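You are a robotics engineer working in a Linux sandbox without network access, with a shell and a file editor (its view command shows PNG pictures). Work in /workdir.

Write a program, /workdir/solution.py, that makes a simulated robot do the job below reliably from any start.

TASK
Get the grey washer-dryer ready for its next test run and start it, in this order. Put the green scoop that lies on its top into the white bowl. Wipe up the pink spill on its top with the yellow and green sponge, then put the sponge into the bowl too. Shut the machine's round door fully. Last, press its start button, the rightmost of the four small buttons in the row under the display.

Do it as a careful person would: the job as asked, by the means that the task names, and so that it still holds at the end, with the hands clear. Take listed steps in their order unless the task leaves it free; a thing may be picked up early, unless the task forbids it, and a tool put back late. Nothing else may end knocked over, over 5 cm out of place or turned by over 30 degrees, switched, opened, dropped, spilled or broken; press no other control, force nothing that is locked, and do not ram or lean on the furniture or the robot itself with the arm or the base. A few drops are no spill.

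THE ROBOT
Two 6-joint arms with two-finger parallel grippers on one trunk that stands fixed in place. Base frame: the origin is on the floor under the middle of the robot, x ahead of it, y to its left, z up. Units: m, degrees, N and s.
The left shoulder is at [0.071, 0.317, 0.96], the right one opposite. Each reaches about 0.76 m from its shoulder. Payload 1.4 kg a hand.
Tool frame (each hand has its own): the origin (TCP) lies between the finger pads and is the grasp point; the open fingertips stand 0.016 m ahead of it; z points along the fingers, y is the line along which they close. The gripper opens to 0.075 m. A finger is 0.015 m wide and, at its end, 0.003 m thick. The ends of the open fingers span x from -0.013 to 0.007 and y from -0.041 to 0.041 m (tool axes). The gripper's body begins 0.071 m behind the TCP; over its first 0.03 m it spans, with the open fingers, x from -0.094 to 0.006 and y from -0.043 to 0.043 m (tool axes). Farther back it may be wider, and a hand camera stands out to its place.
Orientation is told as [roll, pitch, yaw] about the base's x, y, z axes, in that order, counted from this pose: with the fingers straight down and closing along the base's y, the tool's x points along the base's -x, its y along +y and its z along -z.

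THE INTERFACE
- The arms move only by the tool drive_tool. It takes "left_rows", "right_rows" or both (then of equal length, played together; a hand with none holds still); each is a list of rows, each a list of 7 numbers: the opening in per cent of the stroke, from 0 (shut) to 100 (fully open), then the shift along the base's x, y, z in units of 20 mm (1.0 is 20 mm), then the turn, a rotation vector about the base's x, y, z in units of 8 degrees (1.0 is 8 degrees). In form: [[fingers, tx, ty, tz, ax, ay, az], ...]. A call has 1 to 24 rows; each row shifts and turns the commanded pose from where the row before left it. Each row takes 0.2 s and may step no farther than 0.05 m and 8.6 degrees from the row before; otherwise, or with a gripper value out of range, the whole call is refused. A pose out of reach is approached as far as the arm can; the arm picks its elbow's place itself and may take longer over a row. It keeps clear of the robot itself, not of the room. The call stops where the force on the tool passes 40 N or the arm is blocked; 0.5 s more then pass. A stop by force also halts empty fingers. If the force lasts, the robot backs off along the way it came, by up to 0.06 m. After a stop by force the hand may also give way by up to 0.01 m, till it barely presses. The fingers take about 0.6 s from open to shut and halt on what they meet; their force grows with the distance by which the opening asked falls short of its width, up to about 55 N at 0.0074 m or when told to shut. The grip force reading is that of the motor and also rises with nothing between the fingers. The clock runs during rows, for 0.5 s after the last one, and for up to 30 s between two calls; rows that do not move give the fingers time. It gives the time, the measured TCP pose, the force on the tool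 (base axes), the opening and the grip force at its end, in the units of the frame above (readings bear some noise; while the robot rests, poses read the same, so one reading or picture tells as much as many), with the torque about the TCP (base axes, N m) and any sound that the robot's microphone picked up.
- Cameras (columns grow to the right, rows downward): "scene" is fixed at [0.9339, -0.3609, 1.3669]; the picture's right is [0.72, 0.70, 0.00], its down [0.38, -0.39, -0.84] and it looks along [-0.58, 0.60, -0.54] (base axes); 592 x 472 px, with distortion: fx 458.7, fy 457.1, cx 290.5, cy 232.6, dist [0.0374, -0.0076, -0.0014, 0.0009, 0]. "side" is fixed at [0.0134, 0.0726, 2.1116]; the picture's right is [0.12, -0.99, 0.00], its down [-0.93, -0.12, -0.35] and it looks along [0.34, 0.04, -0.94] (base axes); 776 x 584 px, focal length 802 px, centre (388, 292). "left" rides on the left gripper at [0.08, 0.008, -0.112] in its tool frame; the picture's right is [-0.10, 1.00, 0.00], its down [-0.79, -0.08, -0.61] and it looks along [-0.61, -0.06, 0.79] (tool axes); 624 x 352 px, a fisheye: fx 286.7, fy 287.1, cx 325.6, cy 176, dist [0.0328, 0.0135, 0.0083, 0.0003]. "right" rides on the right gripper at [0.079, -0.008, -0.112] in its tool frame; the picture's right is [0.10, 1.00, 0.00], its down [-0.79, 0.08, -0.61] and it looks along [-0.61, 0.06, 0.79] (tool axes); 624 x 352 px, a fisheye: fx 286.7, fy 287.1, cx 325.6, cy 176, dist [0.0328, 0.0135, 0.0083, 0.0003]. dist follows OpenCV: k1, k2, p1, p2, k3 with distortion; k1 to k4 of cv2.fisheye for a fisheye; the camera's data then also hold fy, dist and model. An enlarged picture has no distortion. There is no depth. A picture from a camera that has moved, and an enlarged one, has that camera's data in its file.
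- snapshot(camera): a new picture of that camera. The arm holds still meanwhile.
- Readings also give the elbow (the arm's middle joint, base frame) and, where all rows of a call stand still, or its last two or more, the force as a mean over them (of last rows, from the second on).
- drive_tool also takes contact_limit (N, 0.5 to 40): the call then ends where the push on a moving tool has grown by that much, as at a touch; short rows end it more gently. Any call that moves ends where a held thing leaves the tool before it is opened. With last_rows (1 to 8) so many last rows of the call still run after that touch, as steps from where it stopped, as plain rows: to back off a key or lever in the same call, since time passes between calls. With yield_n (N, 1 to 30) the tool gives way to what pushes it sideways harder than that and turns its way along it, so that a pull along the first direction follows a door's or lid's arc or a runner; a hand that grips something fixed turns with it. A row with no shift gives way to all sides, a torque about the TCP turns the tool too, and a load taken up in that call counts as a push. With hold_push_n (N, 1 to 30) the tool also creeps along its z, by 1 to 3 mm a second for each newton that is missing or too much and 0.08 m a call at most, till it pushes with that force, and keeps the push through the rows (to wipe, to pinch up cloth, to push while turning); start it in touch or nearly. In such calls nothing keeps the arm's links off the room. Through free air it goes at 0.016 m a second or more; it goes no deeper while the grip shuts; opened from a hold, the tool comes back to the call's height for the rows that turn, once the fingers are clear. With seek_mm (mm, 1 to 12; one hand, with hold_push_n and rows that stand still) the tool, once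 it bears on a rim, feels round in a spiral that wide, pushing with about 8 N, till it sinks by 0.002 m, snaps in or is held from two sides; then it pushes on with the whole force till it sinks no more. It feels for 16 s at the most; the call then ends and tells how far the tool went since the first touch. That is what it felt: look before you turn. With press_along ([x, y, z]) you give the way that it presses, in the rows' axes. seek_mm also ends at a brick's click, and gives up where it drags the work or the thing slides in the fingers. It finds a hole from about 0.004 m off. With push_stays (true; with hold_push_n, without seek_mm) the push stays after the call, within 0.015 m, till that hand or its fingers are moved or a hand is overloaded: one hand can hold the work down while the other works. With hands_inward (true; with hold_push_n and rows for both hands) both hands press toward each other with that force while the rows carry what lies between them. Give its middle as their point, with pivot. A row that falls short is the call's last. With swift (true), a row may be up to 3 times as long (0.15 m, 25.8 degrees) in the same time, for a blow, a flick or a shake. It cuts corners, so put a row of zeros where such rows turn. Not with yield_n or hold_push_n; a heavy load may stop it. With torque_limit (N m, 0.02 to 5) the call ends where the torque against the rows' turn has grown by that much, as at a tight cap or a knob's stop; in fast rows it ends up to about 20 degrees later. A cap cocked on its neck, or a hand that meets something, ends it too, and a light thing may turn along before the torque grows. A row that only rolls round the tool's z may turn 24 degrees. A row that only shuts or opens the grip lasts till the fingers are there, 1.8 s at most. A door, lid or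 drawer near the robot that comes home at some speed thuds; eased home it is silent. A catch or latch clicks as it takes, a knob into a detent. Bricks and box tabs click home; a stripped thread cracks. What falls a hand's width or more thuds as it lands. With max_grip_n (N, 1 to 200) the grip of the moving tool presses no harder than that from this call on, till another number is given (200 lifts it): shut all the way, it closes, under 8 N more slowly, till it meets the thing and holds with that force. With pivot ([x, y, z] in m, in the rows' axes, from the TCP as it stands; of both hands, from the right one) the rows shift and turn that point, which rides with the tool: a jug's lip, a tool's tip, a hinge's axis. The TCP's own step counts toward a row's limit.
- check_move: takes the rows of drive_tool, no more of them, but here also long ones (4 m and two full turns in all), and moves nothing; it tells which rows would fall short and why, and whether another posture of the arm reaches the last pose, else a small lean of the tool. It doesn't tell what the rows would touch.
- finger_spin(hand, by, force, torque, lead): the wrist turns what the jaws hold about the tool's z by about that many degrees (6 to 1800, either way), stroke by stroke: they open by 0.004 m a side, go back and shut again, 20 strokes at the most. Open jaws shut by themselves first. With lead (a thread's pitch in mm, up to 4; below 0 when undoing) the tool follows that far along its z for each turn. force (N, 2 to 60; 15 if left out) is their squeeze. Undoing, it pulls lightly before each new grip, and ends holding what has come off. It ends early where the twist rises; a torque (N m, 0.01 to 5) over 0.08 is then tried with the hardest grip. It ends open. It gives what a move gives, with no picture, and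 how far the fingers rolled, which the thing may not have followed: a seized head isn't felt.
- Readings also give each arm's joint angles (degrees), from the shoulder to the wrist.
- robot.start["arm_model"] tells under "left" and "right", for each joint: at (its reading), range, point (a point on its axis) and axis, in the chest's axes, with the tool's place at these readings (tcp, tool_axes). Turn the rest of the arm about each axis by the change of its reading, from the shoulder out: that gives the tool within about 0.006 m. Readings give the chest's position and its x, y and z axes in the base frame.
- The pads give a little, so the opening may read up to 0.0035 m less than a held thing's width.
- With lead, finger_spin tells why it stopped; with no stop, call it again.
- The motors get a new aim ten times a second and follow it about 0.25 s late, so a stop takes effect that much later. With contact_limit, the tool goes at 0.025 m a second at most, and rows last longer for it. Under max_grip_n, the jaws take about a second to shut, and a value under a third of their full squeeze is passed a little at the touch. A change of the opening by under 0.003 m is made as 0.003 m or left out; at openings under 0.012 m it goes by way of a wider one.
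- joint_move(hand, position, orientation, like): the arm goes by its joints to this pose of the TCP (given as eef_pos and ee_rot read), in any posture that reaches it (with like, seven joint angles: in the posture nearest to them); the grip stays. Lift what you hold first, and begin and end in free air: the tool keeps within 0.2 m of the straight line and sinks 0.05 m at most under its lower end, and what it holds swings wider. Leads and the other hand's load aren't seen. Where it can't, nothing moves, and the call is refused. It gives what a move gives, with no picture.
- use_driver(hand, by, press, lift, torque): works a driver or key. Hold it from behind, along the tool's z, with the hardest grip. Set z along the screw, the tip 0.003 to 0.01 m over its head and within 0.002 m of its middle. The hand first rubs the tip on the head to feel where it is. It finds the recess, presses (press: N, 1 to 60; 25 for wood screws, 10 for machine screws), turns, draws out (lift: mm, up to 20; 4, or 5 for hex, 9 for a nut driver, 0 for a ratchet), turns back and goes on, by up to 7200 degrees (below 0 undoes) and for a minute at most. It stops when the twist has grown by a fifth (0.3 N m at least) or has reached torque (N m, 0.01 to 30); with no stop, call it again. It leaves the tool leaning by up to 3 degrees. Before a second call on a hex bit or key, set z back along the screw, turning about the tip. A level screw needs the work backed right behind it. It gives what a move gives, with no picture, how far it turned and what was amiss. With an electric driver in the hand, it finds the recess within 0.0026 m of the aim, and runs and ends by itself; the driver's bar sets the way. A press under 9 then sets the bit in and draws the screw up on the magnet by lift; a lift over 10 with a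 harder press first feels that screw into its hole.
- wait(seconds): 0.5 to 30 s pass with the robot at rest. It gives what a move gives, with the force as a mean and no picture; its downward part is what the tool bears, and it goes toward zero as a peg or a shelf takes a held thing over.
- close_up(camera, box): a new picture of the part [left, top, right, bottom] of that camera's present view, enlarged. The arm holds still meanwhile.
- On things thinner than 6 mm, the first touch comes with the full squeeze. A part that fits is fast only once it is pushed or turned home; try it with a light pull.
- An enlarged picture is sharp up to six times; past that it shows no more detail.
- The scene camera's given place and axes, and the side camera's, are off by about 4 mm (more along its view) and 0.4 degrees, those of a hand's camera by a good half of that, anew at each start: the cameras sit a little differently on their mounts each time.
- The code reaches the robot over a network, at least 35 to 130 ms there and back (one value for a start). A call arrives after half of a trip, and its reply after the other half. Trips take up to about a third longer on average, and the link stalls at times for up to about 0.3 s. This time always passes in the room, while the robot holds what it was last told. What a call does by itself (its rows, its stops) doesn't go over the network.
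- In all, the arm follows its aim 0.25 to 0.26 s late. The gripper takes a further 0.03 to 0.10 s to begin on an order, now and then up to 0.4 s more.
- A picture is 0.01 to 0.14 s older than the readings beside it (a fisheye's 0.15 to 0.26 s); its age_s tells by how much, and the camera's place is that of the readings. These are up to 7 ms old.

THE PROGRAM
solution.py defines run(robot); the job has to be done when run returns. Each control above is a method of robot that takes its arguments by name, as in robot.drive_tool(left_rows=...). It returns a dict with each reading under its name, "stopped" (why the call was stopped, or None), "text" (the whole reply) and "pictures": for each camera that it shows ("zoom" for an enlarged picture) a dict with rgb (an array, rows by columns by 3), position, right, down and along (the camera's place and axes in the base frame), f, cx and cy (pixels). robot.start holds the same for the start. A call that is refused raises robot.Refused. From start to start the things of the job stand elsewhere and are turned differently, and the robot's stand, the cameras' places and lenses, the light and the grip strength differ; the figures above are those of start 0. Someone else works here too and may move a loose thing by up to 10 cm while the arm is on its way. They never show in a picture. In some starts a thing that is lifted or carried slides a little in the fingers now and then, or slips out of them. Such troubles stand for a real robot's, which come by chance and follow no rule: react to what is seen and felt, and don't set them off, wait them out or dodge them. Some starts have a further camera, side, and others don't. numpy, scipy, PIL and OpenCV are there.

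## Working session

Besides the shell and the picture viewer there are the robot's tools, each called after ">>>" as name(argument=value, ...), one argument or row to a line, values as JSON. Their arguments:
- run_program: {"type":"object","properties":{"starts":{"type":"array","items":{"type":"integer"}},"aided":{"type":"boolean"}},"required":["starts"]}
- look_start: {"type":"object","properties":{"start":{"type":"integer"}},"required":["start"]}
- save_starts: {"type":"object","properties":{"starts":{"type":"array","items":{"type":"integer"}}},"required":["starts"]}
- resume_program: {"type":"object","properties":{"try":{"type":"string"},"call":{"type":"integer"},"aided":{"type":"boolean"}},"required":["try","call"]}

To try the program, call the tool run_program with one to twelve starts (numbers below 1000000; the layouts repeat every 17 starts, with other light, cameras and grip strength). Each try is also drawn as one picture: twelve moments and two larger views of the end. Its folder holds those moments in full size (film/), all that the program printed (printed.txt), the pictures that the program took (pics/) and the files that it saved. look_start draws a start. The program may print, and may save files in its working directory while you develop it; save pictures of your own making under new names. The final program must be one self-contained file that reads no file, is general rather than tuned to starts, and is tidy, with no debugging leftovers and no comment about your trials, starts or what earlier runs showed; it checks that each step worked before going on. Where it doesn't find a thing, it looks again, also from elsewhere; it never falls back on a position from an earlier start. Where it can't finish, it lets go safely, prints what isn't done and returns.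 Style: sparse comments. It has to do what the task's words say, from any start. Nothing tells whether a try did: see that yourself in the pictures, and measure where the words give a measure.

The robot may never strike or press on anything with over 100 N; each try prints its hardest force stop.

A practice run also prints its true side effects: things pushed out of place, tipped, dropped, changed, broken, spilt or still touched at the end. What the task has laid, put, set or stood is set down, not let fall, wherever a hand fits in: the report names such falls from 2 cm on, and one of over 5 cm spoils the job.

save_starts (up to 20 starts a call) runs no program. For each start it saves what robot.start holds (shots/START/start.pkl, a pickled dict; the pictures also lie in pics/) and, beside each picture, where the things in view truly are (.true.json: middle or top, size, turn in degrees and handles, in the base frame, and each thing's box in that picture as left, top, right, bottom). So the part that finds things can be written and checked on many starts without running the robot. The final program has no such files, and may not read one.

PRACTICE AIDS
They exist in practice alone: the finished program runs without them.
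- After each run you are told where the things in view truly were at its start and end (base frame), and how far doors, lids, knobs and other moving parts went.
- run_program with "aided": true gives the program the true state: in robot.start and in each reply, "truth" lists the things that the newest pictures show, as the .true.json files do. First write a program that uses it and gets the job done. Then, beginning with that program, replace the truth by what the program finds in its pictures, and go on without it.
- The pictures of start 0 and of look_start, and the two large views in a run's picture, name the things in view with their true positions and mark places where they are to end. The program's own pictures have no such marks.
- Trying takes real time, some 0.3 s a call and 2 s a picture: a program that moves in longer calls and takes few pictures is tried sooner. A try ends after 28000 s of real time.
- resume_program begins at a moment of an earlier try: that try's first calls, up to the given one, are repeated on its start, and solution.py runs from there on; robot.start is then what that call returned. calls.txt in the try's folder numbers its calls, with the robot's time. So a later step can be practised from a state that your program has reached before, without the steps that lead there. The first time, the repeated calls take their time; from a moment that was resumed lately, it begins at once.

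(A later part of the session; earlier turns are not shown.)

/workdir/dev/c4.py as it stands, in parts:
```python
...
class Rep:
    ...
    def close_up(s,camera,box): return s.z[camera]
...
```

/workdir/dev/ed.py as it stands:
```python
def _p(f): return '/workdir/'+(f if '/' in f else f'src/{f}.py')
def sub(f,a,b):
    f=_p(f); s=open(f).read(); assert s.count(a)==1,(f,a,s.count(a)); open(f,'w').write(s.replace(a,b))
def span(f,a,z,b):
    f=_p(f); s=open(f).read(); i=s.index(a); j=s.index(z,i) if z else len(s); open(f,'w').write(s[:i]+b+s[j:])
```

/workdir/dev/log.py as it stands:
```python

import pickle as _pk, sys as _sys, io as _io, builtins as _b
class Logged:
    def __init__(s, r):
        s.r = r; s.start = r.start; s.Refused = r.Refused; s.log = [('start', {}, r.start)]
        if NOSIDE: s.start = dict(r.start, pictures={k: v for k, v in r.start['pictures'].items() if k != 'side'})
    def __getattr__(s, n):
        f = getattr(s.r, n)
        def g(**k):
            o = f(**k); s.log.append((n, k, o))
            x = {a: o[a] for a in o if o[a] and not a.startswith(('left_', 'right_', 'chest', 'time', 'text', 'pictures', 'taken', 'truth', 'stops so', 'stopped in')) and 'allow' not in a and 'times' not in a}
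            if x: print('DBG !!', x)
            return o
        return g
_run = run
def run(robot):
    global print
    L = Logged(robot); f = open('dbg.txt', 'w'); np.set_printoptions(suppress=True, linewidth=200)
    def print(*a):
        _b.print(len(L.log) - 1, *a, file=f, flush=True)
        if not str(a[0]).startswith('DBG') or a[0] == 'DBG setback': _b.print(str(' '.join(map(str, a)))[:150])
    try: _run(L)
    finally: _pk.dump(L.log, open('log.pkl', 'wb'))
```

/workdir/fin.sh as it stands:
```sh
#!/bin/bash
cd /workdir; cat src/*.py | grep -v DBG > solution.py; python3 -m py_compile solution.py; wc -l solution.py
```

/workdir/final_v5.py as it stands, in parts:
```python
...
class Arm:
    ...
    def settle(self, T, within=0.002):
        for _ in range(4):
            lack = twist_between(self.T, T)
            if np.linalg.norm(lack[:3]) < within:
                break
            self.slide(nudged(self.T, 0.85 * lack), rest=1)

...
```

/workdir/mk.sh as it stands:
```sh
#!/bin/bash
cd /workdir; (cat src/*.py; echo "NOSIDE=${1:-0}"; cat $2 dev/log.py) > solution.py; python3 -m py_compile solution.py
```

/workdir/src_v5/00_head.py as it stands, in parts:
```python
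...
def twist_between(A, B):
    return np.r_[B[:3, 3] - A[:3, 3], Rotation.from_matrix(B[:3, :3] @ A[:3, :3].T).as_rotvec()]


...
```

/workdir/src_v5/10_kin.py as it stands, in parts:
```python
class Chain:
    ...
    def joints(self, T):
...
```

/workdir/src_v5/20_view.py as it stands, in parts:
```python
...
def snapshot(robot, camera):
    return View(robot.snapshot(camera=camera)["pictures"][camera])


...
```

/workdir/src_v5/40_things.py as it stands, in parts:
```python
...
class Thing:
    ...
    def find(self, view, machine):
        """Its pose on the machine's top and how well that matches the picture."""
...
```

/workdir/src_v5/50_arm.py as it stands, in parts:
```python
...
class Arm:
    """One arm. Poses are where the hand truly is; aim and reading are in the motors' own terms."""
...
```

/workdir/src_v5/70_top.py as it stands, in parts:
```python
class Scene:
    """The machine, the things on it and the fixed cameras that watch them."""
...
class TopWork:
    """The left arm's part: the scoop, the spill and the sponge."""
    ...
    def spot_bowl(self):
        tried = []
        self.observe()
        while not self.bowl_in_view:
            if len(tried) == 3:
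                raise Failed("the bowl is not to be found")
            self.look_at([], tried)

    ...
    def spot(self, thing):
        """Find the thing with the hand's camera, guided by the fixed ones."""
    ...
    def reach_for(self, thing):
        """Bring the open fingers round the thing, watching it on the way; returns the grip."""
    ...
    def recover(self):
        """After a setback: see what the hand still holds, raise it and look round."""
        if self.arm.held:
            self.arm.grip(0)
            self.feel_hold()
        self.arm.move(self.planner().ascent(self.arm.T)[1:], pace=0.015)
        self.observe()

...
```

View /workdir/dev/mont_038_wipe.png

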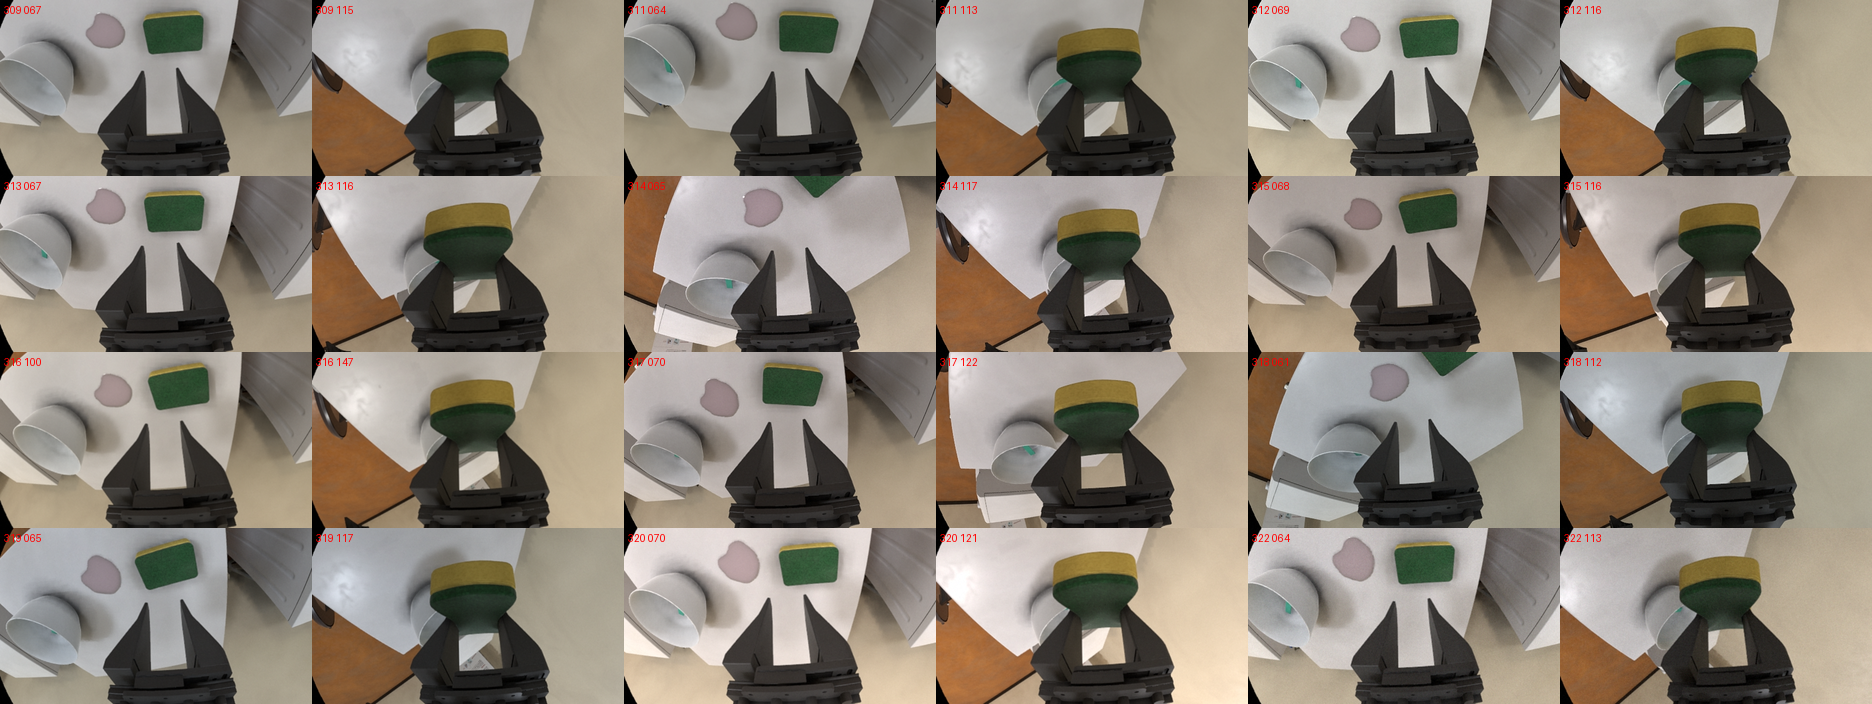

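View /workdir/dev/mont_316.png

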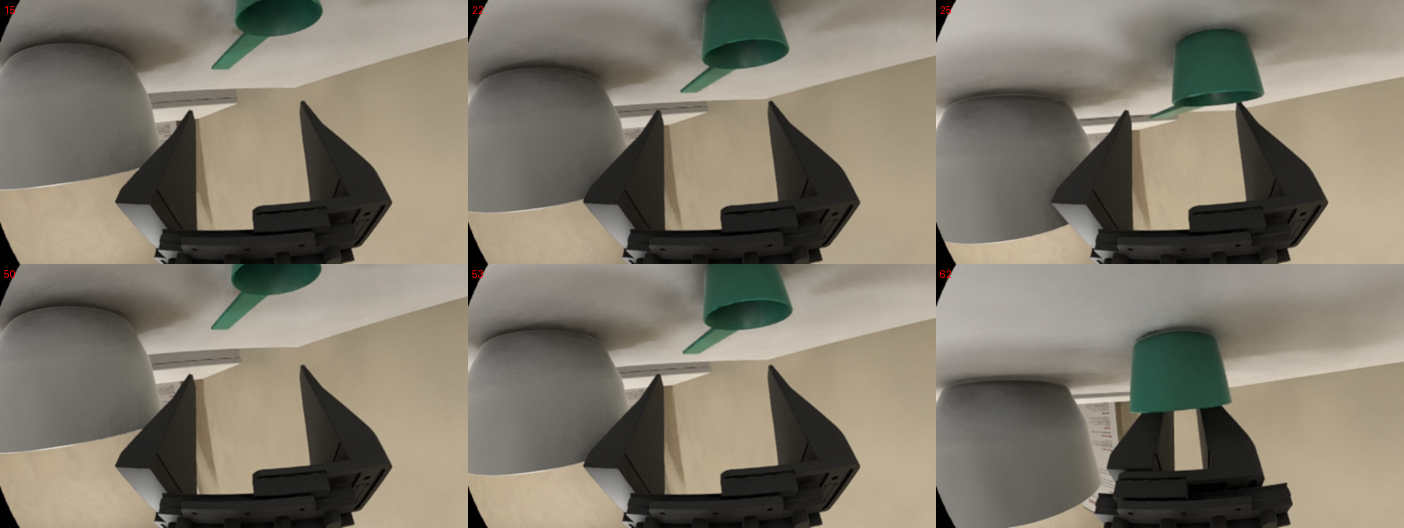

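```bash
cd /workdir && cat > solution.py <<'EOF'
def run(robot):
    r=robot.start
    print({k:r[k] for k in r if k.startswith('left')}, r['text'][-300:] if 'reach' in r['text'] else '')
    robot.snapshot(camera='left')
    import numpy as np
    for cam in ('scene','side'):
        p=robot.snapshot(camera=cam)['pictures'][cam]
        d=np.array([0.687,0.474,0.88])-p['position']
        u=p['cx']+p['f']*(d@p['right'])/(d@p['along']); v=p['cy']+p['f']*(d@p['down'])/(d@p['along'])
        robot.close_up(camera=cam,box=[int(u-60),int(v-50),int(u+60),int(v+40)])
EOF
```

```text
(no output)
```

>>> resume_program(
  try="038_start316",
  call=27,
)

```text
start 316: the program ran to its end; ended at 36 s after 5 calls; force stops 0; side effects: sponge was laid on the spill, not wiped over it; picture: runs/039_start316/film.png
truly, at the start (base frame, m): powder scoop middle [0.687, 0.474, 0.866], turned -45.0 degrees; weighing bowl middle [0.662, 0.301, 0.902], turned -45.0 degrees; sponge middle [0.429, 0.492, 0.868]; grey washer-dryer door middle [0.373, 0.192, 0.552], turned to 25.0 degrees (shut 0.0, open 135.0); grey washer-dryer start button middle [0.475, 0.213, 0.784], slid to -0.0 (shut 0.0, open 0.002); grey washer-dryer power button middle [0.315, 0.373, 0.817], slid to -0.0 (shut 0.0, open 0.002); grey washer-dryer program dial middle [0.347, 0.327, 0.797], turned to 45.0 degrees (shut 0.0, open 315.0); grey washer-dryer delay button middle [0.403, 0.285, 0.784], slid to -0.0 (shut 0.0, open 0.002); grey washer-dryer rinse plus button middle [0.427, 0.261, 0.784], slid to -0.0 (shut 0.0, open 0.002); masking tape strip middle [0.436, 0.254, 0.831], turned -45.0 degrees; slim washer temperature dial middle [-0.113, 0.846, 0.762], turned to 30.0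 degrees (shut -90.0, open 90.0); grey washer-dryer prewash button middle [0.451, 0.237, 0.784], slid to -0.0 (shut 0.0, open 0.002)
truly, at the end (base frame, m): powder scoop middle [0.687, 0.474, 0.866], turned -45.0 degrees; weighing bowl middle [0.662, 0.301, 0.902], turned -45.0 degrees; sponge middle [0.429, 0.492, 0.868]; grey washer-dryer door middle [0.373, 0.192, 0.552], turned to 25.0 degrees (shut 0.0, open 135.0); grey washer-dryer start button middle [0.475, 0.213, 0.784], slid to -0.0 (shut 0.0, open 0.002); grey washer-dryer drum middle [0.682, 0.491, 0.557], turned to 0.0 degrees (shut 0.0, open 360.0); masking tape strip middle [0.436, 0.254, 0.831], turned -45.0 degrees; grey washer-dryer prewash button middle [0.451, 0.237, 0.784], slid to -0.0 (shut 0.0, open 0.002); grey washer-dryer rinse plus button middle [0.427, 0.261, 0.784], slid to -0.0 (shut 0.0, open 0.002); grey washer-dryer delay button middle [0.403, 0.285, 0.784], slid to -0.0 (shut 0.0, open 0.002); grey washer-dryer spin dial middle [0.522, 0.157, 0.796], turned to 30.0 degrees (shut -90.0, open 90.0); grey washer-dryer drum light button middle [0.562, 0.126, 0.814], slid to -0.0 (shut 0.0, open 0.002); grey washer-dryer program dial middle [0.347, 0.327, 0.797], turned to 45.0 degrees (shut 0.0, open 315.0); grey washer-dryer power button middle [0.315, 0.373, 0.817], slid to -0.0 (shut 0.0, open 0.002)
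truly, parts that move: grey washer-dryer door turns from 0 (shut) to 135 (open) degrees: 25 at the start, 25 to 25 on the way, 25 at the end; grey washer-dryer start button slides from 0 (shut) to 2 (open) mm: -0 at the start, -0 to -0 on the way, -0 at the end; grey washer-dryer power button slides from 0 (shut) to 2 (open) mm: -0 at the start, -0 to -0 on the way, -0 at the end; grey washer-dryer program dial turns from 0 (shut) to 315 (open) degrees: 45 at the start, 45 to 45 on the way, 45 at the end; grey washer-dryer delay button slides from 0 (shut) to 2 (open) mm: -0 at the start, -0 to -0 on the way, -0 at the end; grey washer-dryer rinse plus button slides from 0 (shut) to 2 (open) mm: -0 at the start, -0 to -0 on the way, -0 at the end; slim washer temperature dial turns from -90 (shut) to 90 (open) degrees: 30 at the start, 30 to 30 on the way, 30 at the end; grey washer-dryer prewash button slides from 0 (shut) to 2 (open) mm: -0 at the start, -0 to -0 on the way, -0 at the end
{'left_eef_pos': [0.6883, 0.4762, 0.8805], 'left_ee_rot': [0.4, -54.4, -19.9], 'left_contact_force': [8.0, 4.0, 0.2], 'left_ft_torque': [-0.01, 0.06, -0.03], 'left_width': 0.075, 'left_finger_force': 0.0, 'left_joint angles': [-22.0, 65.6, 0.0, 39.1, 28.9, 57.4, -27.5], 'left_elbow': [0.3009, 0.3981, 1.0689], "left joints allow a turn about the tool's z of": [90.0, -30.0]}
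```

```bash
cd /workdir && ./fin.sh && cmp solution.py final_v5.py && python3 - <<'EOF'
import glob
from PIL import Image
d=sorted(glob.glob('/workdir/runs/*_start316'))[-1]
fs=sorted(glob.glob(d+'/pics/*_left.png'))[-1:]+sorted(glob.glob(d+'/pics/*_zoom.png'))[-2:]
M=Image.new('RGB',(624+470*2,352)); x=0
for f in fs:
    im=Image.open(f).convert('RGB'); im.thumbnail((624,352)); M.paste(im,(x,0)); x+=im.size[0]
M.save('/workdir/dev/m316.png'); print(fs)
EOF
```

```text
1517 solution.py
['/workdir/runs/039_start316/pics/033_left.png', '/workdir/runs/039_start316/pics/035_zoom.png', '/workdir/runs/039_start316/pics/037_zoom.png']
```

View /workdir/dev/m316.png

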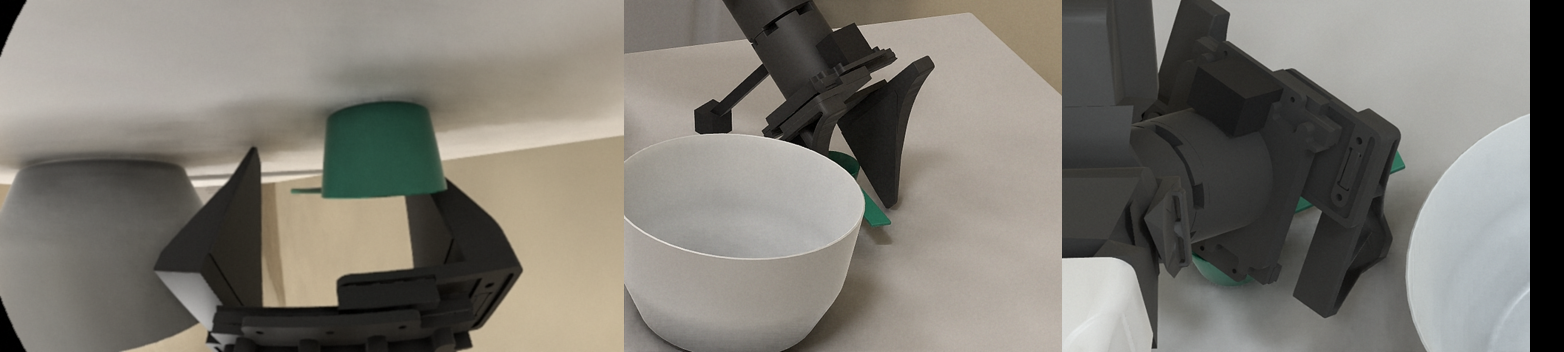

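```bash
cd /workdir && cat > dev/ex9.py <<'EOF'

_slide = Arm.slide
def slide(self, T, rest=2):
    a = twist_between(self.T, T) / 0.85
    _slide(self, T, rest)
    t = self.robot.log[-1][2]['text']
    print('DBG settle', (1000 * a[:3]).round(1), np.degrees(a[3:]).round(1), 'aim', self.chain.joints(self.aim).round(1), 'read', self.chain.joints(self.reading).round(1), t[t.find('out of reach') - 80:][:200] if 'out of reach' in t else '')
Arm.slide = slide
def run(robot):
    top = TopWork(Scene(robot))
    for i in range(3):
        try:
            top.spot_bowl(); top.spot(top.scoop); top.reach_for(top.scoop)
        except Failed as e:
            print('DBG failed', e)
        top.recover()
EOF
./mk.sh 0 dev/ex9.py
```

```text
(no output)
```

>>> run_program(
  starts=[316],
)

```text
start 316: the program ran to its end; ended at 97 s after 83 calls; force stops 0; side effects: sponge was laid on the spill, not wiped over it; picture: runs/040_start316/film.png
truly, at the start (base frame, m): powder scoop middle [0.687, 0.474, 0.866], turned -45.0 degrees; weighing bowl middle [0.662, 0.301, 0.902], turned -45.0 degrees; sponge middle [0.429, 0.492, 0.868]; grey washer-dryer door middle [0.373, 0.192, 0.552], turned to 25.0 degrees (shut 0.0, open 135.0); grey washer-dryer start button middle [0.475, 0.213, 0.784], slid to -0.0 (shut 0.0, open 0.002); grey washer-dryer power button middle [0.315, 0.373, 0.817], slid to -0.0 (shut 0.0, open 0.002); grey washer-dryer program dial middle [0.347, 0.327, 0.797], turned to 45.0 degrees (shut 0.0, open 315.0); grey washer-dryer delay button middle [0.403, 0.285, 0.784], slid to -0.0 (shut 0.0, open 0.002); grey washer-dryer rinse plus button middle [0.427, 0.261, 0.784], slid to -0.0 (shut 0.0, open 0.002); masking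 tape strip middle [0.436, 0.254, 0.831], turned -45.0 degrees; slim washer temperature dial middle [-0.113, 0.846, 0.762], turned to 30.0 degrees (shut -90.0, open 90.0); grey washer-dryer prewash button middle [0.451, 0.237, 0.784], slid to -0.0 (shut 0.0, open 0.002)
truly, at the end (base frame, m): powder scoop middle [0.687, 0.474, 0.866], turned -45.0 degrees; weighing bowl middle [0.662, 0.301, 0.902], turned -45.0 degrees; sponge middle [0.429, 0.492, 0.868]; grey washer-dryer door middle [0.373, 0.192, 0.552], turned to 25.0 degrees (shut 0.0, open 135.0); grey washer-dryer start button middle [0.475, 0.213, 0.784], slid to -0.0 (shut 0.0, open 0.002); masking tape strip middle [0.436, 0.254, 0.831], turned -45.0 degrees; grey washer-dryer prewash button middle [0.451, 0.237, 0.784], slid to -0.0 (shut 0.0, open 0.002); grey washer-dryer rinse plus button middle [0.427, 0.261, 0.784], slid to -0.0 (shut 0.0, open 0.002); grey washer-dryer delay button middle [0.403, 0.285, 0.784], slid to -0.0 (shut 0.0, open 0.002); grey washer-dryer spin dial middle [0.522, 0.157, 0.796], turned to 30.0 degrees (shut -90.0, open 90.0); grey washer-dryer drum light button middle [0.562, 0.126, 0.814], slid to -0.0 (shut 0.0, open 0.002); grey washer-dryer program dial middle [0.347, 0.327, 0.797], turned to 45.0 degrees (shut 0.0, open 315.0); grey washer-dryer power button middle [0.315, 0.373, 0.817], slid to -0.0 (shut 0.0, open 0.002); grey washer-dryer drum middle [0.682, 0.491, 0.557], turned to 0.0 degrees (shut 0.0, open 360.0)
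truly, parts that move: grey washer-dryer door turns from 0 (shut) to 135 (open) degrees: 25 at the start, 25 to 25 on the way, 25 at the end; grey washer-dryer start button slides from 0 (shut) to 2 (open) mm: -0 at the start, -0 to -0 on the way, -0 at the end; grey washer-dryer power button slides from 0 (shut) to 2 (open) mm: -0 at the start, -0 to -0 on the way, -0 at the end; grey washer-dryer program dial turns from 0 (shut) to 315 (open) degrees: 45 at the start, 45 to 45 on the way, 45 at the end; grey washer-dryer delay button slides from 0 (shut) to 2 (open) mm: -0 at the start, -0 to -0 on the way, -0 at the end; grey washer-dryer rinse plus button slides from 0 (shut) to 2 (open) mm: -0 at the start, -0 to -0 on the way, -0 at the end; slim washer temperature dial turns from -90 (shut) to 90 (open) degrees: 30 at the start, 30 to 30 on the way, 30 at the end; grey washer-dryer prewash button slides from 0 (shut) to 2 (open) mm: -0 at the start, -0 to -0 on the way, -0 at the end
```

```bash
cd /workdir && ./fin.sh && grep -E "settle|DBG at|failed|track" runs/$(ls runs | tail -1)/dbg.txt | sed 's/  */ /g; s/DBG //' | cut -c1-330
```

```text
1517 solution.py
13 track scoop 0.93 [-0.0046 0.0023 0.0009 0. 0. 0.013 ]
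15 settle [-2.6 1.8 -6.8] [-0.1 0.4 -0.2] aim [22.5 60.1 29.2 41.3 33. 27. ] read [22.2 60.2 29.7 41.2 32.7 26.9] 
16 settle [ 1.9 0.9 11.1] [ 0.3 -0.9 0.1] aim [22.5 59.9 27.9 42. 33. 26.9] read [22.3 59.9 27.6 42.1 32.7 26.7] 
17 settle [-1.5 -1.2 -4.5] [-0.2 0.5 -0.1] aim [22.4 59.8 28.6 41.9 33. 26.9] read [22.3 60. 27.9 42.2 32.7 26.8] 
18 track scoop 0.95 [ 0.0007 -0.0003 -0.0008 0. 0. 0.0045]
20 settle [-2.3 -0.3 -6.8] [ 0.1 0.6 -0. ] aim [22. 62.4 29.2 40.6 32. 27.2] read [22.1 62.5 28. 41.5 32.2 27.1] 
21 track scoop 0.92 [ 0.0009 -0.0013 -0.0004 0. 0. 0.0183]
23 settle [-1.8 -1.4 -6.3] [-0.3 0.9 -0.2] aim [21.8 66.2 23.5 44.4 32.2 27.1] read [21.9 65.9 22.7 44.7 32. 27.3] 
23 at [0.0005 0.0009 0.0015 0.0017 0.002 0.0008] [2.5 1.9 0.2]
39 track scoop 0.93 [-0.0046 0.0023 0.0009 0. 0. 0.0113]
41 settle [-1.4 1.6 -0.5] [ 0. -0.1 -0.3] aim [22.4 59.1 30. 40.7 33.2 25.6] read [22.1 59.3 30. 40.9 32.4 25. ] 
42 settle [0.1 0.8 4. ] [ 0.2 -0.5 -0.4] aim [22.6 58.9 29.8 40.8 33.5 25.9] read [22.2 59.3 30.4 40.1 33. 25.4] 
43 settle [-0.5 0.3 4.5] [0.2 0. 0.2] aim [22.5 58.7 29.3 41.5 33.3 25.9] read [22.3 59.2 30.4 40.8 33. 25.4] 
44 settle [ 1.5 -0.1 5.1] [ 0.3 -0.5 0.1] aim [22.5 58.6 28.7 41.7 33.1 25.8] read [22.3 59.2 29.6 41. 33.1 25.5] 
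45 track scoop 0.95 [ 0.0004 -0.0005 -0.0008 0. 0. 0.0014]
47 settle [-1. -0.1 -6.7] [-0.3 0.3 -0.3] aim [22.4 62.3 29.7 39.6 33.8 26.4] read [22.2 62.1 28.9 40.3 33.3 26.3] 
48 track scoop 0.92 [ 0.0008 -0.0008 -0.0004 0. 0. 0.0122]
50 settle [-1.1 -0.4 -6.1] [ 0.2 0.6 -0.1] aim [21.9 66.2 23.4 44.4 32.2 27.8] read [22. 65.3 23.5 44.3 32.3 27.5] 
51 settle [-0.6 -0.8 -3.5] [-0.2 0.2 -0.2] aim [21.9 66.4 23.6 44.3 32.4 27.9] read [22. 65.4 23.8 44.2 32.3 27.6] 
51 at [-0.0002 0.0006 0.0008 0.0014 0.0002 0.003 ] [0.9 1.3 1.4]
67 track scoop 0.93 [-0.0051 0.0024 0.0009 0. 0. 0.011 ]
69 settle [0. 1.9 9.5] [ 0.3 -0.9 -0.4] aim [22.5 59.1 28.9 41. 33.8 27.4] read [22.3 60. 29.3 41.1 33.6 27.1] 
70 settle [0.8 0.6 6.2] [ 0.5 -0.7 0.1] aim [22.5 58.5 29. 40.8 33.6 27.4] read [22.3 59.4 28.7 41.2 33.4 27.3] 
71 settle [-1.3 -0.3 -3.9] [-0.1 0.3 0.1] aim [22.5 58.3 30. 40.3 33.6 27.4] read [22.3 59.3 30.2 40.3 33.4 27.3] 
72 settle [-0.1 0.6 2.5] [-0. -0. 0.1] aim [22.6 58.3 29.6 40.6 33.6 27.3] read [22.3 59.4 30. 40.5 33.4 27.4] 
73 track scoop 0.96 [ 0.0003 0.0001 -0.0008 0. 0. 0.0063]
75 settle [-1.5 0.4 -9.8] [-0.4 0.9 -0. ] aim [22.4 62.2 30.7 38.6 33.5 27.1] read [22.3 61.1 31.5 37.9 33.4 26.9] 
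76 track scoop 0.93 [ 0.0008 -0.0007 -0.0002 0. 0. 0.018 ]
78 settle [-2.1 -1.1 -6.4] [-0.1 1.1 0.1] aim [21.8 66.1 23.7 44.2 31.7 27.1] read [22. 65.8 22.8 44.6 32. 27.2] 
79 settle [-0.1 -1.1 -1.7] [ 0. -0.2 -0.1] aim [21.8 65.6 24.9 43.3 31.8 27.1] read [22. 66. 23.1 44.4 31.9 27.1] 
79 at [ 0.0002 0.0007 -0.0008 -0.0006 0.0049 0.0021] [2. 1.3 1.5]
```

```bash
cd /workdir/dev && python3 - <<'EOF'
from ed import *
sub('50_arm','''        for _ in range(4):
            lack = twist_between(self.T, T)
''','''        for _ in range(7):
            lack = twist_between(self.T, T)
''')
EOF
cd /workdir && ./fin.sh && diff solution.py final_v5.py; cp solution.py final_v6.py; rm -rf src_v6; cp -r src src_v6; grep -c DBG solution.py; grep -nE "open\(|pickle|truth" solution.py
```

```text
1517 solution.py
703c703
<         for _ in range(7):
---
>         for _ in range(4):
0
```

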